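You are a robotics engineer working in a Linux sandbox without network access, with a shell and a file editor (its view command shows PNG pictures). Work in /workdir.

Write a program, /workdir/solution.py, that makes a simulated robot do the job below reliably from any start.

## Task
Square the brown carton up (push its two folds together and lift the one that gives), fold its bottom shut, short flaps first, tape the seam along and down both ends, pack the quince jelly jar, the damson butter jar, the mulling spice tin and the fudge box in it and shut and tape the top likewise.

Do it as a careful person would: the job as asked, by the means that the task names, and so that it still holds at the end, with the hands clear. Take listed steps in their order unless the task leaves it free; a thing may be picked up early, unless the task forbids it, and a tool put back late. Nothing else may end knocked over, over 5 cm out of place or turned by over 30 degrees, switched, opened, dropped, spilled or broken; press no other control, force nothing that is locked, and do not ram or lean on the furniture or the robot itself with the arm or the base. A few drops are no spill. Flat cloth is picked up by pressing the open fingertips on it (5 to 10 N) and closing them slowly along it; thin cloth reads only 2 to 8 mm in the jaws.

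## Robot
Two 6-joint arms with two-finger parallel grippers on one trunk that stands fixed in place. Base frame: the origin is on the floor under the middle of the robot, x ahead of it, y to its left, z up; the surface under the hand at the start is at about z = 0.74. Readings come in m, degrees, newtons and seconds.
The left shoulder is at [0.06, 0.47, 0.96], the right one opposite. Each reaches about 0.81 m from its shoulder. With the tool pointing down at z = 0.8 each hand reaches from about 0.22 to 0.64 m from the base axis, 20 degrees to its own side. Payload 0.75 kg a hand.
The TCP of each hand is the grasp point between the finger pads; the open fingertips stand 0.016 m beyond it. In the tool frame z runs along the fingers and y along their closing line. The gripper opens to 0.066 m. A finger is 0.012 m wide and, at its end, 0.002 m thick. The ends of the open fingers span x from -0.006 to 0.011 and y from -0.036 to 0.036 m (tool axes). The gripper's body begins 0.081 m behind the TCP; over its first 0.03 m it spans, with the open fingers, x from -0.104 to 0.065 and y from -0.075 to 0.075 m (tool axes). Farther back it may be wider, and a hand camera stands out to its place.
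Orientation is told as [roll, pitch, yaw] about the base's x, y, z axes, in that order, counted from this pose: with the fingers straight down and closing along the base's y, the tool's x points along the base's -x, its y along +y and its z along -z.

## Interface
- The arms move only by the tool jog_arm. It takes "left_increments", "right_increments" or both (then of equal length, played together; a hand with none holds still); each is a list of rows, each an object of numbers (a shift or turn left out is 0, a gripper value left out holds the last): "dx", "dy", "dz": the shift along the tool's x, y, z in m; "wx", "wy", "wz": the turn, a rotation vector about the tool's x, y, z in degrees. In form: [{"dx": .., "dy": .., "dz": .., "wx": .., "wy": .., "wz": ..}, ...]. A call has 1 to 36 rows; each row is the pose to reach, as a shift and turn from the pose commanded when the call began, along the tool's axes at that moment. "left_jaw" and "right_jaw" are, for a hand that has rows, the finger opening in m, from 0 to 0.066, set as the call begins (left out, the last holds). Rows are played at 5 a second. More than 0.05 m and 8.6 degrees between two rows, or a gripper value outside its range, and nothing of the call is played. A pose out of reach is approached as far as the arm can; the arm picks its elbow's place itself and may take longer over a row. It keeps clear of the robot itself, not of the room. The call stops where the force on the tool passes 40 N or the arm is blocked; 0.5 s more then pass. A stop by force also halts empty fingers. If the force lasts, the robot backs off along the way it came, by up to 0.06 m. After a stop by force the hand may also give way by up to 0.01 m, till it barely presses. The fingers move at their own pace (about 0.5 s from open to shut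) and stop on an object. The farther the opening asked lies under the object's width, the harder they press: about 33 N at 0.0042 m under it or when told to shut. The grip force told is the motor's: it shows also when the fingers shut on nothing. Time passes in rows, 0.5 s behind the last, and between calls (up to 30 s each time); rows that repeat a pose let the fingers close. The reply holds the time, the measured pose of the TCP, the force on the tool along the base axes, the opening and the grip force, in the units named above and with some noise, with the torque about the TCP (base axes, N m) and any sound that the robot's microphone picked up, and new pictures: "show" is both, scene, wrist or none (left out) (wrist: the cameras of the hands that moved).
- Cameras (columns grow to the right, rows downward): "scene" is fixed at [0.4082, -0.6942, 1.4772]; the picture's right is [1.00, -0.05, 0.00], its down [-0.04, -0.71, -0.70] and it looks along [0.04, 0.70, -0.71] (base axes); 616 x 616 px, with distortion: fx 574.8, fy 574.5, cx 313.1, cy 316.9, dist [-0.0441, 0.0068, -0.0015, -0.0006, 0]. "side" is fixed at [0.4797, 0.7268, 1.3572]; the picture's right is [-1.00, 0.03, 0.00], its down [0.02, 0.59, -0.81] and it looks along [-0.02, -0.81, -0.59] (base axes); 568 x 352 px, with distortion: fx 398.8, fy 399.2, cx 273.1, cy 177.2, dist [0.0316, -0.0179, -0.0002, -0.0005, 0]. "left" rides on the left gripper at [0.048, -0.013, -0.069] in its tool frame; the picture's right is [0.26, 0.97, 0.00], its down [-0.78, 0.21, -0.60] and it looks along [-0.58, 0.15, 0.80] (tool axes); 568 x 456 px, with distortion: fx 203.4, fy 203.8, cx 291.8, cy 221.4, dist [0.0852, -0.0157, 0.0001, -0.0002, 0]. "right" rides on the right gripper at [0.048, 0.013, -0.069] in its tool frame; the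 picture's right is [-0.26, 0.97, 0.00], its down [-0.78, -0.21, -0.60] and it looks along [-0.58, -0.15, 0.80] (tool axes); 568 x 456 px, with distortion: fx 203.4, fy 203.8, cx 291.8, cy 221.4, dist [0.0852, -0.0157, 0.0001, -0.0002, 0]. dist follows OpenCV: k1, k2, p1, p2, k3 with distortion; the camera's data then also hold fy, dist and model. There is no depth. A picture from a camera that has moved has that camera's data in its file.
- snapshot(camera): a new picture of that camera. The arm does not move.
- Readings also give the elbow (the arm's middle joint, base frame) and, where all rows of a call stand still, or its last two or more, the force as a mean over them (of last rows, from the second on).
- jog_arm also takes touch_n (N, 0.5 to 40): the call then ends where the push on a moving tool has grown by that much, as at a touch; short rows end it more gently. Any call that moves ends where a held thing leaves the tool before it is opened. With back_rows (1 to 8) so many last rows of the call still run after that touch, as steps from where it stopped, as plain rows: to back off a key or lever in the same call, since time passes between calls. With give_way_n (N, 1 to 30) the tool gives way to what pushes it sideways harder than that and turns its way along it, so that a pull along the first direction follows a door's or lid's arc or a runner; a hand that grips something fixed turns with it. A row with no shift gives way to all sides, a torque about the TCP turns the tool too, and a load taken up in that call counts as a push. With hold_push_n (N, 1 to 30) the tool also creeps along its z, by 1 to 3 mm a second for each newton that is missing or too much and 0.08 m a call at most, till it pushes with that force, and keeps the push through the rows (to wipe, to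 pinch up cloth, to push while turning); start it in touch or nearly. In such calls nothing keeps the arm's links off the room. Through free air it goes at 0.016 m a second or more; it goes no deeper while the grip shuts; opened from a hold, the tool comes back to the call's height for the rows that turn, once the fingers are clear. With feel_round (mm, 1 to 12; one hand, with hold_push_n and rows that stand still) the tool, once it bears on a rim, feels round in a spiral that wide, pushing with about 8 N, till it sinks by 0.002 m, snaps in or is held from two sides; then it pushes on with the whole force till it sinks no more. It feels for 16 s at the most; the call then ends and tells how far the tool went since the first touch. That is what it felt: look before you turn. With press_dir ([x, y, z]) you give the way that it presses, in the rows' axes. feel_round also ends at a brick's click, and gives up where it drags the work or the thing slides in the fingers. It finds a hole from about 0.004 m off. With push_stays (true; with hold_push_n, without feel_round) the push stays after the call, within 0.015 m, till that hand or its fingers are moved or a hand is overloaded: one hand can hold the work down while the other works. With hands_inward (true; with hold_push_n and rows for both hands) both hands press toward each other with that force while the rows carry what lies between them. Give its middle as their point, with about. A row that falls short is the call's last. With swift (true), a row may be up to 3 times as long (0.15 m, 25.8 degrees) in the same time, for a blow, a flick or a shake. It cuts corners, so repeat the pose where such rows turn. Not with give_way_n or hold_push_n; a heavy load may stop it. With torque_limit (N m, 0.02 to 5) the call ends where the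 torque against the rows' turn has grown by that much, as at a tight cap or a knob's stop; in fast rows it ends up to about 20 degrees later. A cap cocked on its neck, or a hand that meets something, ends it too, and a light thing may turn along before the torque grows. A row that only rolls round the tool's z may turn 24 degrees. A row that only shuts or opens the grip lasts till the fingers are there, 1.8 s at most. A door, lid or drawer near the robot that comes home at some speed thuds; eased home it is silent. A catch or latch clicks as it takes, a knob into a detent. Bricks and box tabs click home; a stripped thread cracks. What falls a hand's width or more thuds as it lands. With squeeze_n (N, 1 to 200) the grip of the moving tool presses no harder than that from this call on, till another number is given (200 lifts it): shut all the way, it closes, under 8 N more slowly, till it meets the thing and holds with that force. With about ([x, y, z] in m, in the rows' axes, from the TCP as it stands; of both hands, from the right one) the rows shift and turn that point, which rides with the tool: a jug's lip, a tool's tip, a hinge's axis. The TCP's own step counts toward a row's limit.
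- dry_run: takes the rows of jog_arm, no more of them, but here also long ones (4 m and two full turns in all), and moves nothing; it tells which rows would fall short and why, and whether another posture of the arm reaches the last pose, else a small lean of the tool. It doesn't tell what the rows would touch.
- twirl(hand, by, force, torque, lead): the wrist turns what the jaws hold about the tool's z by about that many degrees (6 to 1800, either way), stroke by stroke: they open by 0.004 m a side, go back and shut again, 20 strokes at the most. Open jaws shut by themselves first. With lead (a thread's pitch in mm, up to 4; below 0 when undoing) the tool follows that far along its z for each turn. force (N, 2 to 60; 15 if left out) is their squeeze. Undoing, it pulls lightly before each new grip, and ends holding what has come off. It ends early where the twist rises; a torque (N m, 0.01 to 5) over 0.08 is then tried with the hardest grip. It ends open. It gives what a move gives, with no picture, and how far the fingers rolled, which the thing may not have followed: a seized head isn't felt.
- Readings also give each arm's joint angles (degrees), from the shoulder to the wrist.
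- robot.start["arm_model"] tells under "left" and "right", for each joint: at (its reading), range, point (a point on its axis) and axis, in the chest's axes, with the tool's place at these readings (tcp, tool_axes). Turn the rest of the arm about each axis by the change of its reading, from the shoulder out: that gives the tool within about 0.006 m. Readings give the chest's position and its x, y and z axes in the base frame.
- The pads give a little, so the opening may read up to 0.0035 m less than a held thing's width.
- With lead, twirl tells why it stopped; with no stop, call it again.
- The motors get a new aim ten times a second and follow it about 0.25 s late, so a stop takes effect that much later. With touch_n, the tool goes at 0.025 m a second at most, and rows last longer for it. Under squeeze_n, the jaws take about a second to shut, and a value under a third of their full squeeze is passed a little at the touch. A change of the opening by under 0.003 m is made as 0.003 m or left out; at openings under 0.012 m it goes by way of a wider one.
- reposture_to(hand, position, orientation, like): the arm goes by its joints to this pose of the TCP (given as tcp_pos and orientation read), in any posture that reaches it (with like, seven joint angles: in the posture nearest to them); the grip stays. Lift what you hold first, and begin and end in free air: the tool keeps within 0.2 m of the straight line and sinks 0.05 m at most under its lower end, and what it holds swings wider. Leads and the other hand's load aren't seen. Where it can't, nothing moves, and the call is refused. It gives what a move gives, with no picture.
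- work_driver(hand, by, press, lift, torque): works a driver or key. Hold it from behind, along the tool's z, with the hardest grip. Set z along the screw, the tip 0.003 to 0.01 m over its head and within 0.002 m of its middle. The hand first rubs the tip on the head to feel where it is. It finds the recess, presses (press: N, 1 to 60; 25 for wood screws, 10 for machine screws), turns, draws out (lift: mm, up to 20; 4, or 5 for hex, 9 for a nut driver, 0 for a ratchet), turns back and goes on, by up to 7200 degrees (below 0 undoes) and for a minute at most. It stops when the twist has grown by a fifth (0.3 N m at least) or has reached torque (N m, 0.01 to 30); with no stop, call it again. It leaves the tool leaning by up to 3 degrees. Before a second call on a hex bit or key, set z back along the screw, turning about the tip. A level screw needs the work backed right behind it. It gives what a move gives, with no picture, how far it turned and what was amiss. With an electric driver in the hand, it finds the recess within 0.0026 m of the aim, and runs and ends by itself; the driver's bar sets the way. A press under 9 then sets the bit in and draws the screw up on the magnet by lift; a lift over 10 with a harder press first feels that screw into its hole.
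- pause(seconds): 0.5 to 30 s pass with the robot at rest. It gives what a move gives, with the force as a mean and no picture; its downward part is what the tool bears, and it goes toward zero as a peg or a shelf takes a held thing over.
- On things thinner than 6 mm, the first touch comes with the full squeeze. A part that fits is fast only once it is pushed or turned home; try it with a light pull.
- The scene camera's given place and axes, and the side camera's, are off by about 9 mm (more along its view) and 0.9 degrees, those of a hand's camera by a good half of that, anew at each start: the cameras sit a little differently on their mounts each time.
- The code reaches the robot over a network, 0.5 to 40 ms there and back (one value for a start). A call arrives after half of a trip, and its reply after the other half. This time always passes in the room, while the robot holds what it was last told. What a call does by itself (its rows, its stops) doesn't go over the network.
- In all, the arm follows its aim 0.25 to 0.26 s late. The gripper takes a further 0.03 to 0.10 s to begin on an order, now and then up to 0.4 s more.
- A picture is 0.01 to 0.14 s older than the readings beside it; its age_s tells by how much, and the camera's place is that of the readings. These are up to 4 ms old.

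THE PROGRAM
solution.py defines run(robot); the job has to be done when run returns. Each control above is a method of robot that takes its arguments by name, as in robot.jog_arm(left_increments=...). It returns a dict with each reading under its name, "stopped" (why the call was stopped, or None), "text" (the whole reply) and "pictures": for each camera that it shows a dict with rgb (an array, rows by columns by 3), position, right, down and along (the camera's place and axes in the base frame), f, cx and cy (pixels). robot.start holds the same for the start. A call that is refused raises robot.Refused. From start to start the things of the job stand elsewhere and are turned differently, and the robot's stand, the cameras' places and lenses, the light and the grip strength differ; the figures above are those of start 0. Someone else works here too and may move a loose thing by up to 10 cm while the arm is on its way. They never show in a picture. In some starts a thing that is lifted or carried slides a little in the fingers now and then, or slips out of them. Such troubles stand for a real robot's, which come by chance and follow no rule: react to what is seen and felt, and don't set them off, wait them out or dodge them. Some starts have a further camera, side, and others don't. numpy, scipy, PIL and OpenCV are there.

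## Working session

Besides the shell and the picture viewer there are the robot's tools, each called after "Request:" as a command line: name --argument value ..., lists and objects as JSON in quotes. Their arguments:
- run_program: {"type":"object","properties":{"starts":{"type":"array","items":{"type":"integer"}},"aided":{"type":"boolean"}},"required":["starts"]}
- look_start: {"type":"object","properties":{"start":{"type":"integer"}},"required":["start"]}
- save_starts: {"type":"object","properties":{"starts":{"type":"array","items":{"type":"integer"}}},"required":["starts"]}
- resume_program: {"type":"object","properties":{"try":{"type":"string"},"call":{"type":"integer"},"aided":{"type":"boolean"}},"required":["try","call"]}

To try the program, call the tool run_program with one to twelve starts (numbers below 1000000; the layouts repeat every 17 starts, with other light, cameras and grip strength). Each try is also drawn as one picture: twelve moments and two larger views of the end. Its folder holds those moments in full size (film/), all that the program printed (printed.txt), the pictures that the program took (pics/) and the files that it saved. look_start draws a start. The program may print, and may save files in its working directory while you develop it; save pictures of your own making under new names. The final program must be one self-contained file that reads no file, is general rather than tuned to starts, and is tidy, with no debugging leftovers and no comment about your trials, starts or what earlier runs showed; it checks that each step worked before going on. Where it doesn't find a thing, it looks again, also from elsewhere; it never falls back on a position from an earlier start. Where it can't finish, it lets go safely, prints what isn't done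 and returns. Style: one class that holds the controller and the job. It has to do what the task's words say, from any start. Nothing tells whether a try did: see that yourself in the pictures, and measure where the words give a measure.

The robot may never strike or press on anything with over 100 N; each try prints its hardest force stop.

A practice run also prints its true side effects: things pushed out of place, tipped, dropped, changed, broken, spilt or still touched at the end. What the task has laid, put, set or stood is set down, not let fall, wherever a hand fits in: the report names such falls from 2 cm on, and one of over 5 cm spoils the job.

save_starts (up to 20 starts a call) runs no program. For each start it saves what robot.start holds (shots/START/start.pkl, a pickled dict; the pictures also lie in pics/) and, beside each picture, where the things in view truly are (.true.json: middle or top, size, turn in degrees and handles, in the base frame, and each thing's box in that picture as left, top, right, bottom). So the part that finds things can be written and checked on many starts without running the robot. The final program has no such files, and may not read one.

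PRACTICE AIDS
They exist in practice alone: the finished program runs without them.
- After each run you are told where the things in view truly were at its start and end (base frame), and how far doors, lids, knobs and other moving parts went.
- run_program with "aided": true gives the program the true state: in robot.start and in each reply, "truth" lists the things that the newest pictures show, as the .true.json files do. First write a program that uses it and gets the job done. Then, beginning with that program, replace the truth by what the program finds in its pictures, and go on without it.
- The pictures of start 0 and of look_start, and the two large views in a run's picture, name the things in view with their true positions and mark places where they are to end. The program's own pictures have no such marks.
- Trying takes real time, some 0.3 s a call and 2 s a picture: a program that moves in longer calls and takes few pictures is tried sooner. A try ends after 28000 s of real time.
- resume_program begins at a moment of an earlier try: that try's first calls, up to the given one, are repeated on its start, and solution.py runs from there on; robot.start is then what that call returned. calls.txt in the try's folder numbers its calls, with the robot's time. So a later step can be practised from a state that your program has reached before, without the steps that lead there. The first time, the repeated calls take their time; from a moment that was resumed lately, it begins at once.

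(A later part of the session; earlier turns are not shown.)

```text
truly, at the start (base frame, m): brown carton middle [0.47, -0.14, 0.742], turned -90.0 degrees; quince jelly jar middle [0.616, 0.315, 0.784], turned -86.0 degrees; brown carton inside top [0.425, -0.14, 0.818], turned -90.0 degrees; damson butter jar middle [0.614, 0.225, 0.784], turned -86.0 degrees; mulling spice tin middle [0.516, 0.318, 0.773], turned -100.0 degrees; fudge box middle [0.514, 0.228, 0.766], turned -89.0 degrees; brown carton left bottom flap middle [0.385, -0.105, 0.748], turned to 0.0 degrees (shut 90.0, open 0.0); brown carton front bottom flap middle [0.381, -0.14, 0.742], turned to 0.0 degrees (shut 90.0, open 0.0); brown carton left wall middle [0.47, -0.105, 0.748], turned to 2.0 degrees (shut 90.0, open 0.0); brown carton back bottom flap middle [0.381, -0.29, 0.751], turned to 0.0 degrees (shut 90.0, open 0.0); brown carton left top flap middle [0.555, -0.105, 0.748], turned to 0.0 degrees (shut 90.0, open 0.0); brown carton back wall middle [0.47, -0.29, 0.751], turned to 178.0 degrees (shut 90.0, open 0.0); brown carton front top flap middle [0.559, -0.14, 0.742], turned to 0.0 degrees (shut 90.0, open 0.0)
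truly, at the end (base frame, m): brown carton middle [0.358, -0.186, 0.792], turned 148.0 degrees; brown carton right top flap middle [0.336, -0.08, 0.839], turned to 90.0 degrees (shut 90.0, open 0.0); brown carton front top flap middle [0.378, -0.154, 0.843], turned to 90.2 degrees (shut 90.0, open 0.0); brown carton back top flap middle [0.417, -0.087, 0.843], turned to 90.3 degrees (shut 90.0, open 0.0); brown carton right wall middle [0.303, -0.06, 0.792], turned to 88.8 degrees (shut 90.0, open 0.0); brown carton left top flap middle [0.459, -0.16, 0.839], turned to 90.0 degrees (shut 90.0, open 0.0); brown carton back wall middle [0.437, -0.055, 0.792], turned to 91.2 degrees (shut 90.0, open 0.0); brown carton left wall middle [0.492, -0.18, 0.792], turned to 88.8 degrees (shut 90.0, open 0.0)
truly, parts that move: brown carton left bottom flap turns from 90 (shut) to 0 (open) degrees: 0 at the start, 0 to 105.9 on the way, 89.7 at the end; brown carton front bottom flap turns from 90 (shut) to 0 (open) degrees: 0 at the start, -4.4 to 90.3 on the way, 89.5 at the end; brown carton left wall turns from 90 (shut) to 0 (open) degrees: 2 at the start, 2 to 135 on the way, 88.8 at the end; brown carton back bottom flap turns from 90 (shut) to 0 (open) degrees: 0 at the start, -1.5 to 90.3 on the way, 89.9 at the end; brown carton left top flap turns from 90 (shut) to 0 (open) degrees: 0 at the start, -1.8 to 100.7 on the way, 90 at the end; brown carton back wall turns from 90 (shut) to 0 (open) degrees: 178 at the start, 45 to 178 on the way, 91.2 at the end; brown carton front top flap turns from 90 (shut) to 0 (open) degrees: 0 at the start, -110.8 to 90.3 on the way, 90.2 at the end; brown carton back top flap turns from 90 (shut) to 0 (open) degrees: 0 at the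 start, -107.6 to 90.3 on the way, 90.3 at the end

start 426: the program ran to its end; ended at 579 s after 463 calls; force stops 0; side effects: none; picture: runs/077_start426/film.png
truly, at the start (base frame, m): brown carton middle [0.42, -0.14, 0.742], turned -90.0 degrees; quince jelly jar middle [0.458, 0.311, 0.784], turned -83.0 degrees; brown carton inside top [0.375, -0.14, 0.818], turned -90.0 degrees; damson butter jar middle [0.459, 0.221, 0.784], turned -83.0 degrees; mulling spice tin middle [0.358, 0.31, 0.773], turned -97.0 degrees; fudge box middle [0.359, 0.22, 0.766], turned -86.0 degrees; brown carton left bottom flap middle [0.335, -0.105, 0.748], turned to 0.0 degrees (shut 90.0, open 0.0); brown carton front bottom flap middle [0.331, -0.14, 0.742], turned to 0.0 degrees (shut 90.0, open 0.0); brown carton left wall middle [0.42, -0.105, 0.748], turned to 2.0 degrees (shut 90.0, open 0.0); brown carton back bottom flap middle [0.331, -0.29, 0.751], turned to 0.0 degrees (shut 90.0, open 0.0); brown carton back wall middle [0.42, -0.29, 0.751], turned to 178.0 degrees (shut 90.0, open 0.0); brown carton left top flap middle [0.505, -0.105, 0.748], turned to 0.0 degrees (shut 90.0, open 0.0); brown carton front top flap middle [0.509, -0.14, 0.742], turned to 0.0 degrees (shut 90.0, open 0.0); preserves board middle [0.409, 0.265, 0.744], turned -89.0 degrees; brown carton back top flap middle [0.509, -0.29, 0.751], turned to 0.0 degrees (shut 90.0, open 0.0); brown carton right top flap middle [0.505, -0.325, 0.744], turned to -0.0 degrees (shut 90.0, open 0.0)
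truly, at the end (base frame, m): brown carton middle [0.342, -0.221, 0.792], turned 145.0 degrees; brown carton right top flap middle [0.324, -0.115, 0.839], turned to 90.0 degrees (shut 90.0, open 0.0); brown carton front top flap middle [0.364, -0.189, 0.843], turned to 89.8 degrees (shut 90.0, open 0.0); brown carton back top flap middle [0.405, -0.124, 0.843], turned to 90.3 degrees (shut 90.0, open 0.0); brown carton right wall middle [0.292, -0.093, 0.792], turned to 89.0 degrees (shut 90.0, open 0.0); brown carton left top flap middle [0.445, -0.199, 0.839], turned to 90.0 degrees (shut 90.0, open 0.0); brown carton back wall middle [0.427, -0.093, 0.792], turned to 91.0 degrees (shut 90.0, open 0.0); brown carton right bottom flap middle [0.324, -0.115, 0.745], turned to 89.7 degrees (shut 90.0, open 0.0); brown carton left wall middle [0.477, -0.22, 0.792], turned to 89.0 degrees (shut 90.0, open 0.0); preserves board middle [0.409, 0.265, 0.744], turned -90.0 degrees; red tape gun middle [0.491, -0.574, 0.769], turned 21.0 degrees
truly, parts that move: brown carton left bottom flap turns from 90 (shut) to 0 (open) degrees: 0 at the start, 0 to 104.2 on the way, 89.7 at the end; brown carton front bottom flap turns from 90 (shut) to 0 (open) degrees: 0 at the start, -5.2 to 90.3 on the way, 90 at the end; brown carton left wall turns from 90 (shut) to 0 (open) degrees: 2 at the start, 2 to 135 on the way, 89 at the end; brown carton back bottom flap turns from 90 (shut) to 0 (open) degrees: 0 at the start, -1.5 to 90.3 on the way, 90.1 at the end; brown carton back wall turns from 90 (shut) to 0 (open) degrees: 178 at the start, 45 to 178 on the way, 91 at the end; brown carton left top flap turns from 90 (shut) to 0 (open) degrees: 0 at the start, -2.3 to 101.9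 on the way, 90 at the end; brown carton front top flap turns from 90 (shut) to 0 (open) degrees: 0 at the start, -113.2 to 90.3 on the way, 89.8 at the end; brown carton back top flap turns from 90 (shut) to 0 (open) degrees: 0 at the start, -106.3 to 90.3 on the way, 90.3 at the end

start 427: the program ran to its end; ended at 636 s after 498 calls; force stops 0; side effects: none; picture: runs/077_start427/film.png
truly, at the start (base frame, m): brown carton middle [0.47, -0.19, 0.742], turned -90.0 degrees; quince jelly jar middle [0.487, 0.152, 0.784], turned 154.0 degrees; brown carton inside top [0.425, -0.19, 0.818], turned -90.0 degrees; damson butter jar middle [0.41, 0.199, 0.784], turned 154.0 degrees; mulling spice tin middle [0.54, 0.237, 0.773], turned 140.0 degrees; fudge box middle [0.463, 0.284, 0.766], turned 151.0 degrees; brown carton left bottom flap middle [0.385, -0.155, 0.748], turned to 0.0 degrees (shut 90.0, open 0.0); brown carton front bottom flap middle [0.381, -0.19, 0.742], turned to 0.0 degrees (shut 90.0, open 0.0); brown carton left wall middle [0.47, -0.155, 0.748], turned to 2.0 degrees (shut 90.0, open 0.0); brown carton back bottom flap middle [0.381, -0.34, 0.751], turned to 0.0 degrees (shut 90.0, open 0.0); preserves board middle [0.475, 0.218, 0.744], turned 148.0 degrees; brown carton right bottom flap middle [0.385, -0.375, 0.744], turned to -0.0 degrees (shut 90.0, open 0.0); brown carton back wall middle [0.47, -0.34, 0.751], turned to 178.0 degrees (shut 90.0, open 0.0); brown carton left top flap middle [0.555, -0.155, 0.748], turned to 0.0 degrees (shut 90.0, open 0.0); brown carton front top flap middle [0.559, -0.19, 0.742], turned to 0.0 degrees (shut 90.0, open 0.0); brown carton right wall middle [0.47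, -0.375, 0.744], turned to 2.0 degrees (shut 90.0, open 0.0)
truly, at the end (base frame, m): brown carton middle [0.357, -0.184, 0.792], turned 147.0 degrees; brown carton right top flap middle [0.337, -0.079, 0.839], turned to 90.0 degrees (shut 90.0, open 0.0); brown carton front top flap middle [0.378, -0.152, 0.843], turned to 90.3 degrees (shut 90.0, open 0.0); brown carton back top flap middle [0.42, -0.087, 0.843], turned to 90.3 degrees (shut 90.0, open 0.0); brown carton right wall middle [0.305, -0.058, 0.792], turned to 89.9 degrees (shut 90.0, open 0.0); brown carton left top flap middle [0.46, -0.16, 0.839], turned to 90.0 degrees (shut 90.0, open 0.0); brown carton back wall middle [0.441, -0.055, 0.792], turned to 90.1 degrees (shut 90.0, open 0.0); brown carton right bottom flap middle [0.337, -0.079, 0.745], turned to 89.7 degrees (shut 90.0, open 0.0); brown carton left wall middle [0.492, -0.18, 0.792], turned to 89.9 degrees (shut 90.0, open 0.0); brown carton front bottom flap middle [0.378, -0.152, 0.742], turned to 90.0 degrees (shut 90.0, open 0.0); preserves board middle [0.475, 0.218, 0.744], turned 148.0 degrees
truly, parts that move: brown carton left bottom flap turns from 90 (shut) to 0 (open) degrees: 0 at the start, 0 to 105.7 on the way, 89.7 at the end; brown carton front bottom flap turns from 90 (shut) to 0 (open) degrees: 0 at the start, -5.3 to 90.3 on the way, 90 at the end; brown carton left wall turns from 90 (shut) to 0 (open) degrees: 2 at the start, 2 to 135 on the way, 89.9 at the end; brown carton back bottom flap turns from 90 (shut) to 0 (open) degrees: 0 at the start, -1.2 to 90.3 on the way, 90 at the end; brown carton right bottom flap turns from 90 (shut) to 0 (open) degrees: -0 at the start, -0 to 108.5 on the way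, 89.7 at the end; brown carton back wall turns from 90 (shut) to 0 (open) degrees: 178 at the start, 45 to 178 on the way, 90.1 at the end; brown carton left top flap turns from 90 (shut) to 0 (open) degrees: 0 at the start, -1.6 to 102.5 on the way, 90 at the end; brown carton front top flap turns from 90 (shut) to 0 (open) degrees: 0 at the start, -109.6 to 90.3 on the way, 90.3 at the end
```

```bash
cd /workdir; ls; ls src dev; wc -l src/*.py; ls runs | tail -15
```

```text
__pycache__
dev
pics
runs
shots
solution.py
src
src_v59
src_v61
src_v62
src_v63
src_v74
start0
dev:
__pycache__
all.pkl
an1.py
an2.py
an3.py
an4.py
an5.py
an6.py
an7.py
an8.py
apex.py
batch.py
cam.py
cmp.py
col.py
crop.py
data.py
dfl.py
e1.py
e10.py
e11.py
e12.py
e13.py
e14.py
e15.py
e16.py
e17.py
e18.py
e19.py
e2.py
e20.py
e21.py
e22.py
e23.py
e24.py
e25.py
e26.py
e3.py
e4.py
e5.py
e6.py
e7.py
e8.py
e9.py
ex2.py
expo.py
ey.py
fake.py
final_v63.py
first.py
first2.py
fl.py
fw.py
fw2.py
geo.py
gunfit.py
gunfit2.py
gv.py
hands.pkl
hold.py
inside.py
jump.py
lg.sh
lib0.py
lk.py
mk.sh
mont.py
mv.py
nl.py
nw.py
nw2.py
nw3.py
nw4.py
ov.py
pk.py
reg.py
reg2.py
rep.pkl
replay.py
replay_all.py
s2.sh
s3.sh
seat.py
seat2.py
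seatv.py
sh.sh
sp2.py
sq.py
st.py
st2.py
states.pkl
stress.py
tb.py
things.py
tv.py
wall.py
xt.py
xy.py
zc.py
zg.py

src:
a_eyes.py
a_math.py
b_motion.py
build.sh
c_sight.py
d_job.py
ed.py
fake2.py
guns.json
t1.py
t2.py
unused.py
w_dev.py
wrap.py
x_flip.py
x_pop.py
x_sh.py
x_tape.py
z_final.py
   262 src/a_eyes.py
   169 src/a_math.py
   193 src/b_motion.py
   322 src/c_sight.py
   857 src/d_job.py
     4 src/ed.py
   125 src/fake2.py
    14 src/t1.py
    11 src/t2.py
    24 src/unused.py
   230 src/w_dev.py
    31 src/wrap.py
    26 src/x_flip.py
    36 src/x_pop.py
    19 src/x_sh.py
    58 src/x_tape.py
    16 src/z_final.py
  2397 total
076_start417
076_start418
076_start419
077_start401
077_start410
077_start412
077_start415
077_start420
077_start421
077_start422
077_start423
077_start424
077_start425
077_start426
077_start427
```

```bash
cd /workdir/runs; for r in 077_start*; do echo "== $r: $(awk '/^=== [0-9]/{s=$2} /LOST|BAD|RETRY|Error|=== END|=== FAI/{print s": "substr($0,1,90)}' $r/out.txt | tr -s ' ' | tr '\n' ';')"; done
```

```text
== 077_start401: 9: RETRY the fudge box slipped out of the fingers;10: RETRY the spice tin slipped out of the fingers;18: === END 661.9;
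== 077_start410: 10: RETRY the spice tin is not in the jaws;10: RETRY the spice tin is not to be seen;10: RETRY the spice tin is not to be seen;10: === FAILED Traceback (most recent call last):;10: raise RuntimeError(f'the {name} is not to be seen');10: RuntimeError: the spice tin is not to be seen;
== 077_start412: 18: === END 617.0;
== 077_start415: 18: === END 592.5;
== 077_start420: 3: RETRY a short flap is in the way;9: RETRY the fudge box slipped out of the fingers;18: === END 680.0;
== 077_start421: 18: === END 640.4;
== 077_start422: 3: RETRY a short flap is in the way;12: RETRY the damson jar slipped out of the fingers;18: === END 664.5;
== 077_start423: 10: RETRY the spice tin is not in the jaws;18: === END 588.7;
== 077_start424: 18: === END 632.3;
== 077_start425: 18: === END 629.2;
== 077_start426: 18: === END 579.1;
== 077_start427: 18: === END 635.7;
```

```bash
cd /workdir/src; sed -n 1,430p d_job.py
```

```text
    # ---------------------------------------------------------------- places on the carton

    def flat(self, along, across, height):
        """A point by the lying carton: along its tube and to the left of the panel that lies on the table."""
        return vec(*self.centre, 0) + rot_z(self.turn) @ vec(along, across, height)

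    @property
    def opening(self):
        """The angle by which the lying carton's side walls have risen."""
        return 90 + self.skew if self.skew > -80 else 2

    def at(self, a, b, h):
        return vec(*self.centre, self.rim) + rot_z(self.turn) @ vec(a, b, h)

    def on_flap(self, side, angle, radius, along=0.0):
        """A point on the outside of a flap that is folded in by the angle."""
        hinge, drop = (0.108, 0.004) if side in (FAR, NEAR) else (0.0735, 0.0)
        return self.at(*rot_z(90 * side) @ vec(hinge - radius * sin(angle) + 0.002 * cos(angle), along,
                                               radius * cos(angle) + 0.002 * sin(angle) - drop))

    def lookout(self, hand):
        """A pose clear of the work from which the hand's camera sees the standing carton."""
        side = 1 if hand == 'left' else -1
        axes = aim(-55 * side, 42)
        return vec(*self.centre, self.rim) - 0.27 * axes[:, 2], axes

    # ---------------------------------------------------------------- the job

    def attempt(self, action):
        """Runs an action and tells whether it went through."""
        try:
            action()
        except RuntimeError as trouble:
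            print('Trying again, as', trouble)
            return False
        return True

    def retry(self, action, recover, tries=3):
        """Runs an action; after trouble it recovers and begins again."""
        for _ in range(tries - 1):
            if self.attempt(action):
                return
            recover()
        action()

    def back_off(self, hand):
        """Takes a hand straight up from the work; it opens first unless it holds something."""
        if not self.held[hand]:
            self.grip(hand, OPEN, squeeze_n=200)
        pose = self.pose(hand)
        self.move(**{hand: raised(pose, np.clip(0.96 - pose[0][2], 0.02, 0.14))})

    def way_off(self, hand):
        """A hand's way off the standing carton: back along its fingers and up over the flaps."""
        point, axes = self.pose(hand)
        point = point - 0.02 * axes[:, 2]
        return [(point, axes), (vec(*point[:2], max(point[2], self.rim + 0.11)), axes)]

    def stand_back(self):
        """Takes both hands off the standing carton and finds it afresh."""
        self.move(**self.both(self.way_off))
        self.move(**self.both(self.lookout), swing=True)
        self.find_carton(shift=0.02, turn=8, shear=2)

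    def survey(self):
        first = [self.view_of(name, self.robot.start['pictures'][name]) for name in self.cameras]
        self.move(left=(vec(0.34, 0.14, 1.04), aim(0, 14)), right=(vec(0.34, -0.4, 1.04), aim(0, 14)), swing=True)
        for hand in HANDS:
            self.repose(hand, self.goal[hand])
        second = self.shoot(*CAMERAS)
        for hand in HANDS:
            self.calibrate_mount([view for view in first + second if view['name'] == hand])
        self.centre = vec(0.42, -0.14)
        if not (self.see_carton(0.015, 4, 0.5, first, search=True)
                and self.see_carton(0.004, 1, 0.5, second, still=True)):
            self.find_carton(shift=0.02, shear=0.5)
        self.move(left=(self.flat(-0.06, 0.32, 1.02), aim(0, 18)), right=(self.flat(-0.02, -0.38, 1.02), aim(0, 20)))
        self.look_twice(lambda: self.see_goods([view for view in first + second if view['name'] != 'right']), 'goods')
        self.look_twice(lambda: self.see_gun(self.flat(0.05, -0.39, 0)[:2], 0.2), 'tape gun')
        ahead = self.centre[0]
        self.bottom_place = vec(max(0.36, ahead - 0.085), -0.108), -22
        self.turning_x = max(0.335, ahead - 0.1)
        self.top_place = vec(max(0.385, ahead - 0.08), -0.13), -31

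    def room_to_goods(self):
        return min((place - self.centre) @ rot_z(self.turn)[:2, 1] for place, _ in self.goods.values()) - 0.113

    def centre_carton(self):
        """Drags the flat carton to where both hands have room beside it."""
        least = 0.15 + 0.263 - (self.centre - self.gun[0][:2]) @ rot_z(self.turn)[:2, 1]
        most = self.room_to_goods() - 0.2
        way = vec(np.clip(0.42 - self.centre[0], -0.05, 0.02),
                  np.clip(-0.14 - self.centre[1], least, most) if least < most else (least + most) / 2, 0)
        if np.linalg.norm(way) < 0.015:
            return
        point, axes = self.flat(0, -0.075, TABLE + 0.012), aim(self.turn + 90, 15)
        self.move(right=(point + vec(0, 0, 0.08), axes), right_jaw=OPEN, swing=True)
        self.move(right=(point + vec(0, 0, 0.014), axes))
        self.feel({'right': vec(0, 0, -0.004)}, 10)
        pressed = self.goal['right'][0] - vec(0, 0, 0.003)
        self.move(right=[(pressed, axes), (pressed + 1.1 * way + 0.008 * unit(way), axes)], step=0.01)
        self.move(right=(self.goal['right'][0] + vec(0, -0.1, 0.2), axes))
        self.centre = self.centre + way[:2]
        self.find_carton(shear=0.5)

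    def leave_flat_carton(self):
        self.back_off('right')
        self.find_carton(shift=0.02, shear=0.5)

    def square_up(self):
        crease_heights = (0.0015, 0.001), (0.0003, 0.002), (0.003, 0.0), (0.001, -0.001), (0.002, 0.003)
        for number, heights in enumerate(crease_heights):
            if self.opening < 8:
                self.retry(self.centre_carton, self.leave_flat_carton)
            if not self.attempt(lambda: self.push_folds(*heights) and self.raise_walls()):
                point, axes = self.pose('right')
                self.move(right=(point + rot_z(self.turn) @ vec(0, -0.08, 0.03), axes), step=0.015)
            self.move(left=raised(self.goal['left'], 0.1), right=raised(self.goal['right'], 0.1))
            self.move(left=(self.flat(-0.06, 0.15, 1.04), aim(self.turn - 60, 30)), swing=True,
                      right=(self.flat(-0.1, -0.22, 1.04), aim(self.turn + 50, 30)))
            self.find_carton(shift=0.015, shear=8)
            if self.opening > (55 if number < 2 else 40):
                return
        raise RuntimeError('the carton does not open')

    def push_folds(self, left_height, right_height):
        """Pokes both folds at the height of their creases and lifts the right one; tells whether it gave."""
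        _, inward, up = rot_z(self.turn).T
        left_axes, right_axes = aim(self.turn - 85, 35, -90), aim(self.turn + 90, 29)

        def beside(height):
            right_fold = -0.131 - 2 * HALF_WIDE * cos(self.opening)
            return {'left': (self.flat(-0.025, 0.126, TABLE + height), left_axes),
                    'right': (self.flat(-0.025, right_fold, TABLE + height + 0.005), right_axes)}

        self.move(**beside(0.08), left_jaw=0.0, right_jaw=0.0, swing=True)
        self.find_carton(shift=0.004, turn=1.5, shear=0.5 if self.opening < 8 else 2)
        self.move(**beside(0.016))
        if not self.feel({hand: -0.004 * up for hand in HANDS}, 14):
            raise RuntimeError('the table is not where it was seen')
        left, right = (self.pose(hand)[0] for hand in HANDS)
        right = right + right_height * up + max(0, 2 * HALF_WIDE * sin(self.opening) - 0.01) * up
        left = left + left_height * up
        self.move(left=(left, left_axes), right=(right, right_axes))
        self.move(left=(left - 0.018 * inward, left_axes), right=(right + 0.012 * inward, right_axes), step=0.01)
        if self.lag('left')[2] > 0.003:
            self.move(left=raised(self.goal['left'], 0.001 - self.lag('left')[2]))
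        for _ in range(12):
            self.move(right=(self.goal['right'][0] + 0.006 * inward, right_axes))
            press = -self.lag('right') @ inward
            slid = (self.pose('right')[0] - right) @ inward > 0.03 + press
            force = np.linalg.norm(self.reading['right_wrist_force'])
            if slid or press > (0.022 if self.opening < 8 else 0.005) or force > 30:
                break
        if slid:
            self.move(right=(self.goal['right'][0] - 0.03 * inward, right_axes))
            return False
        if self.opening >= 8:
            return True
        start, (was_left, was_right) = self.goal['right'][0], (self.pose(hand)[0] for hand in HANDS)
        arc = [(start + 0.35 * (sin(angle) * up + (1 - cos(angle)) * inward), right_axes) for angle in sweep(0, 12, 1)]
        self.move(right=arc)
        closer = np.linalg.norm(was_left - was_right) - np.linalg.norm(self.pose('left')[0] - self.pose('right')[0])
        if closer > 0.007 and self.pose('left')[0][2] < was_left[2] + 0.002:
            return True
        self.move(right=arc[::-2] + [(start - 0.04 * inward, right_axes)])
        self.move(left=(left + 0.004 * up, left_axes))
        return False

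    def raise_walls(self):
        """Swings the right fold over the left hand's fingertips, bending the creases past square."""
        turn, along, (_, inward, up) = self.turn, rot_z(self.turn)[:2, 0], rot_z(self.turn).T
        stop, fold = self.goal['left'][0], self.pose('right')[0] - 0.006 * self.pose('right')[1][:, 0]
        start = np.degrees(np.arcsin((fold[2] - self.pose('left')[0][2]) / (2 * HALF_WIDE)))
        hinge = fold + 0.152 * (cos(start) * inward - sin(start) * up)
        away = np.clip(0.24 - self.room_to_goods(), 0, 0.07)

        def shift(angle):
            return -away * np.clip((angle - 70) / 12, 0, 1) * inward

        def right_pose(angle):
            """The fingers lean over the rising fold and cover it like a roof, so that it cannot ride up."""
            axes = aim(turn + 90, np.interp(angle, (30, 50, 78, 105, 125), (29, 22, -14, -14, 8)))
            radius = np.interp(angle, (30, 50, 72, 88), (0.144, 0.147, 0.147, 0.15))
            depth = np.interp(angle, (72, 88), (0, 0.01))
            corner = hinge + shift(angle) + radius * (sin(angle) * up - cos(angle) * inward)
            return corner + axes @ vec(0.006 + 0.3 * depth, 0, depth), axes

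        def left_pose(angle):
            height = np.interp(angle, (30, 60, 75, 90, 105, 135), (0, 0.003, 0.02, 0.045, 0.05, 0.045))
            out = np.interp(angle, (30, 60), (0, 0.005)) - height * cos(angle) / sin(angle)
            return (stop + shift(angle) + height * up + out * inward,
                    aim(turn - 85, np.interp(angle, (75, 100), (35, 62)), np.interp(angle, (70, 86), (-90, 0))))

        def spring_back(angle):
            """Notes where the tube will lie when it is let go from this angle."""
            self.centre = (hinge + shift(angle) + HALF_LONG * inward)[:2] + (self.centre - hinge[:2]) @ along * along
            self.skew = max(angle - 68, 3) - 90

        for angles in (sweep(start, 70, 4)[1:], sweep(70, 86, 1.05)[1:], sweep(86, 116, 3.5)[1:]):
            self.move(right=[right_pose(angle) for angle in angles], left=[left_pose(angle) for angle in angles])
            if self.lag('right') @ inward < -0.02:
                raise RuntimeError('the walls do not rise')
            spring_back(angles[-1])
        for angle in (121, 125, 129, 133, 137):
            self.move(right=right_pose(angle), left=left_pose(angle))
            if self.lag('right') @ (up - inward) > 0.009:
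                break
        spring_back(133)
        angles, axes = sweep(angle - 10, 88), right_pose(125)[1]
        back = [(right_pose(angle)[0], axes) for angle in angles]
        self.move(right=back + [(back[-1][0] - 0.105 * inward + 0.003 * up, axes)],
                  left=[left_pose(max(angle, 110)) for angle in angles])

    def on_roof(self, along, tilt, height):
        """The right hand's pose with the fingers round the lying tube's upper wall."""
        return (self.flat(along, -2 * HALF_WIDE * cos(self.opening) + 0.01,
                          TABLE + 0.005 + 2 * HALF_WIDE * sin(self.opening) + height), aim(self.turn, tilt, -90))

    def lift_tube(self):
        self.move(right=self.on_roof(-0.15, 50, 0.1), right_jaw=OPEN, swing=True)
        self.find_carton(shift=0.004, turn=1.5, shear=2)
        self.move(right=[self.on_roof(-0.145, 56, 0.012), self.on_roof(-0.1, 60, 0.012)], step=0.02)
        self.centre[0] = max(self.centre[0], 0.375)
        self.move(right=[self.on_roof(-0.06, 70, 0.012), self.on_roof(-0.033, 85, 0.008)], step=0.016)
        self.take('right', 'carton', 0.001, 0.008)
        self.move(right=raised(self.goal['right'], 0.98 - self.goal['right'][0][2]))

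    def leave_tube(self):
        """Draws the open fingers out of the lying tube and looks for it again."""
        self.release('right', OPEN)
        height = max(0.012, self.pose('right')[0][2] - self.on_roof(0, 0, 0)[0][2])
        self.move(right=[self.on_roof(-0.1, 60, height), self.on_roof(-0.145, 56, height),
                         self.on_roof(-0.15, 50, 0.12)])
        self.find_carton(shift=0.02, turn=8, shear=8)

    def stand_up(self):
        """Pinches the upper wall, stands the tube bottom up and shears it square."""
        self.retry(self.lift_tube, self.leave_tube)
        pitched = self.turn + 90
        self.centre, self.turn = self.bottom_place
        self.rim = RIM_UPSIDE_DOWN

        def hanging(azimuth, height):
            return self.at(0, 0, height) + rot_z(azimuth) @ vec(0, -HALF_WIDE, 0), aim(azimuth, 0)

        self.move(right=[(vec(0.45, -0.17, 0.99), aim(pitched, 0)), hanging(pitched + 25, 0.05),
                         hanging(180 + self.turn, 0.028)],
                  left=[(self.at(-0.2, 0.14, 0.15), aim(self.turn - 15, 35)),
                        (self.at(-0.22, -0.01, 0.13), aim(self.turn, 50))], swing=True)
        self.move(right=hanging(180 + self.turn, -0.003), step=0.006, squeeze_n=6)
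        self.feel({'right': vec(0, 0, -0.005)}, 10)
        self.move(right=raised(self.pose('right'), -0.004), squeeze_n=200)
        self.skew = -self.skew
        self.centre = self.at(-HALF_WIDE * sin(self.skew), HALF_WIDE * (1 - cos(self.skew)), 0)[:2]
        self.find_carton(shear=7)
        self.shear_square()
        self.release('right', 0.05)
        axes = aim(180 + self.turn, 0)
        self.move(right=[(self.at(0, 0.07, 0.04), lean(self.turn + 90, 8, axes)),
                         (self.at(0, 0.06, 0.1), lean(self.turn + 90, 18, axes)),
                         (self.at(0.02, 0, 0.14), lean(self.turn + 90, 15, aim(self.turn + 130, 0)))])

    def shear_square(self):
        """Pushes the near flap's end while the right hand holds the left wall, a little past square."""
        for depth in (-0.092, -0.078):
            axes = aim(self.turn, 50)
            self.centre = self.at(HALF_WIDE * sin(self.skew), HALF_WIDE * (cos(self.skew) - 1), 0)[:2]
            self.move(left=[(self.at(-0.2, -0.035, 0.07), axes), (self.at(-0.19, -0.035, 0.015), axes),
                            (self.at(-0.15, -0.035, 0.015), axes)], left_jaw=0.0)
            self.move(left=(self.at(depth, -0.035, 0.015), axes), step=0.012)
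            self.move(left=(self.at(-0.135, -0.035, 0.015), axes), step=0.006)
            self.move(left=[(self.at(-0.16, -0.035, 0.015), axes), (self.at(-0.19, -0.02, 0.08), axes)], left_jaw=0.04)
            self.skew = 5
            self.expect(NEAR, 0, 5)
            self.find_carton(shift=0.008, shear=6)
            if self.skew < 9:
                return

    def shut_flaps(self):
        def fold_all():
            self.find_carton(shift=0.008, shear=5)
            if self.flaps[RIGHT] < 25:  # once folded, the right flap keeps the short ones down
                self.fold_short_flaps()
            self.fold_left_flap()
            self.fold_right_flap()
            self.hold_seam()

        self.retry(fold_all, self.leave_flaps, 4)

    def leave_flaps(self):
        """Turns a pinched left flap back out of the short flaps' way, and takes both hands off."""
        if self.held['left']:
            self.move(left=[self.pinch(angle) for angle in sweep(20, -25, 8)])
            self.release('left', 0.04)
            self.move(left=[self.pinch(-15, 0.06), self.pinch(-10, 0.085, 0.03)])
            self.flaps[LEFT] = -5
        self.move(**self.both(self.way_off))
        self.flaps[:], self.flap_doubt[:] = np.clip(self.flaps, (45, -30, 45, -30), (60, 30, 60, 30)), 20

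    def fold_short_flaps(self):
        """Folds the far flap, which braces the tube, then the near one; the right hand's fingers end on both."""
        upright, left_axes = aim(self.turn, 0, -90), aim(self.turn, 50)

        def far(angle):
            """The sloping back of a finger bears on the flap's edge, which hardly pushes the carton."""
            axes = aim(self.turn, np.interp(angle, (65, 104), (40, 0)), -90)
            depth = np.interp(angle, (0, 55, 65), (0.035, 0.022, 0))
            edge = self.on_flap(FAR, angle, np.interp(angle, (55, 65), (FLAP, 0.052)))
            return edge + axes @ vec(0, -0.036 - 0.466 * depth, depth), axes

        def near(angle):
            return self.on_flap(NEAR, angle, np.interp(angle, (60, 100), (0.054, 0.045))), left_axes

        start = min(self.flaps[FAR], 40) - 12
        self.move(right=raised(far(start), 0.04), right_jaw=OPEN,
                  left=(self.at(-0.19, 0.03, 0.06), left_axes), left_jaw=0.04, swing=True)
        self.find_carton(shift=0.004, turn=2)
        self.move(right=[far(angle) for angle in sweep(start, 104, 7)] + [(self.at(0.0785, 0, -0.021), upright)],
                  left=(self.at(-0.135, 0, -0.01), left_axes), step=0.02)
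        self.move(left=[near(angle) for angle in sweep(min(self.flaps[NEAR], 40) - 20, 103)], step=0.02)
        self.move(right=[(self.at(*place), upright) for place in ((0.086, 0, 0), (0.086, 0, 0.07))])
        self.expect(FAR, 50, 12)
        self.expect(NEAR, 100, 6)
        self.see_carton(shear=4)
        upright = aim(self.turn, 0, -90)
        self.move(right=(self.at(0.04, -0.012, 0.062), upright))
        inside_right_flap = (0.019, -0.013, 0.034), (0.005, -0.013, 0.005), (0.003, -0.014, -0.012)
        aside = (0.002, -0.028, -0.02), (0.001, -0.028, -0.025)
        self.move(right=[(self.at(*place), upright) for place in inside_right_flap + aside], step=0.012)
        self.move(left=(self.at(-0.17, 0, 0.06), left_axes))
        self.expect(FAR, 100, 8)

    def pinch(self, angle, back=0.0, height=0.0):
        """The left hand's pose on the near end of the left flap."""
        return (self.on_flap(LEFT, angle, 0.054, 0.08 + back) + vec(0, 0, height),
                from_rotvec(rot_z(self.turn)[:, 0] * angle) @ aim(self.turn, 80))

    def push(self, hand, angle):
        """A hand's pose on the outside of the long flap on its side; it comes from below one that hangs out."""
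        side = 1 if hand == 'left' else -1
        axes = aim(-80, 70) if hand == 'left' else aim(max(self.turn + 90, 68), 55)
        if angle < -30:
            b, h = (np.interp(angle, (-60, -30), ends) for ends in ((0.17, 0.105), (0, 0.03)))
            return self.at(-0.04, side * b, h), axes
        radius = np.interp(angle, (-30, 30, 90), (0.05, 0.056, 0.046))
        return self.on_flap(LEFT if side > 0 else RIGHT, angle, radius, 0.05 if side > 0 else -0.04), axes

    def on_left_flap(self, angle):
        return self.pinch(angle, 0, -0.005) if self.held['left'] else self.push('left', angle)

    def fold_left_flap(self):
        """Folds it far enough to keep the short flaps down."""
        for first, last in ((self.meet_left_flap(), 40), (46, 72)):
            self.move(left=[self.on_left_flap(angle) for angle in sweep(first, last, 6)])
            if np.linalg.norm(self.lag('left')) > (0.018 if last == 40 else 0.03):
                raise RuntimeError('a short flap is in the way')
        for side, angle, doubt in ((FAR, 80, 10), (NEAR, 80, 10), (LEFT, 64, 8)):
            self.expect(side, angle, doubt)

    def meet_left_flap(self):
        """The empty carton's flap is pinched, as a push would shove the carton away; gives the angle to go on from."""
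        if self.rim == RIM_UPRIGHT:
            start = max(self.flaps[LEFT] - 30, -60)
            self.move(left=[(self.at(-0.12, 0.16, 0.11), aim(-60, 45)), raised(self.push('left', start), 0.08)],
                      left_jaw=0.02, swing=True)
            self.see_carton(0.005, 2)
            return start
        self.move(left=self.pinch(self.flaps[LEFT], 0.085, 0.01), left_jaw=0.05, swing=True)
        self.see_carton(0.008, 4)
        self.move(left=[self.pinch(self.flaps[LEFT], 0.06), self.pinch(self.flaps[LEFT])])
        self.take('left', 'left flap', 0.001, 0.008)
        return self.flaps[LEFT]

    def fold_right_flap(self):
        """Pushes it over while the left hand holds the left one, and then holds it near the far end."""
        start = max(self.flaps[RIGHT] - 30, -60)
        point, axes = self.push('right', start)
        self.move(right=(self.at(0.0, -0.035, 0.11), lean(self.turn + 90, 15, aim(self.turn, 0, -90))), swing=True)
        self.move(right=[(self.at(-0.02, -0.15, 0.11), aim(max(self.turn + 90, 72), 35)),
                         (point + rot_z(self.turn) @ vec(0, -0.02, 0), axes)])
        self.see_carton(0.008, 4)
        self.expect(RIGHT, 90, 3)
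        self.move(right=[self.push('right', angle) for angle in sweep(start, 95)])
        self.move(right=[(self.at(0.045, -0.032, h), axes) for h in (-0.004, -0.012)], right_jaw=0.03)

    def hold_seam(self):
        """Presses both long flaps down with the left hand's open fingers, one on each."""
        axes = aim(self.turn, 50)

        def push(angle):
            finger = self.on_flap(LEFT, angle, np.interp(angle, (50, 90), (0.055, 0.04)), 0.02)
            return finger - rot_z(self.turn) @ vec(0, 0.034, 0), axes

        if self.held['left']:
            self.held['left'] = None
            self.move(left=self.pinch(55), left_jaw=0.014, hold=1)
            self.move(left=[self.pinch(45, 0.07), self.pinch(30, 0.09, 0.05)])
        else:
            self.move(left=[self.push('left', 40), raised(self.push('left', 0), 0.06)])
        self.move(left=(self.at(-0.13, 0.03, 0.11), axes), left_jaw=OPEN, swing=True)
        for side, angle, doubt in ((FAR, 92, 3), (NEAR, 92, 3), (LEFT, 30, 15)):
            self.expect(side, angle, doubt)
        self.see_carton(0.008, 4)
        start = self.flaps[LEFT] - 15
        self.move(left=[raised(push(start), 0.04)] + [push(angle) for angle in sweep(start, 90)]
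                  + [(self.at(-0.02, 0, -0.035), axes)], step=0.02)
        self.move(right=(self.at(0.05, -0.07, 0.07), self.goal['right'][1]))
        self.move(right=self.lookout('right'), swing=True)
        self.check_shut()

    def check_shut(self):
        """Looks for a long flap that stands open, and then measures the shut carton."""
        views = self.shoot(*CAMERAS)
        self.flaps[:], self.flap_doubt[:] = 91, (1, 25, 1, 25)
        self.see_carton(0.008, 4, 2, views, search=True)
        if min(self.flaps[LEFT], self.flaps[RIGHT]) < 60:
            raise RuntimeError('a long flap stands open')
        self.flaps[:], self.flap_doubt[:] = 91, 1

    # ---------------------------------------------------------------- taping

    def gun_grip(self, droop, height=0.0):
        """The right hand's pose on the gun at its resting place, the handle lifted so that the head droops."""
        middle, yaw = self.gun
        head = vec(0.15, 0, -0.025)
        point = middle + rot_z(yaw) @ (head + rot_y(droop) @ (GUN_GRIP - head))
        return point + vec(0, 0, height - TCP_TO_TIP), aim(yaw, 0, 180)
```

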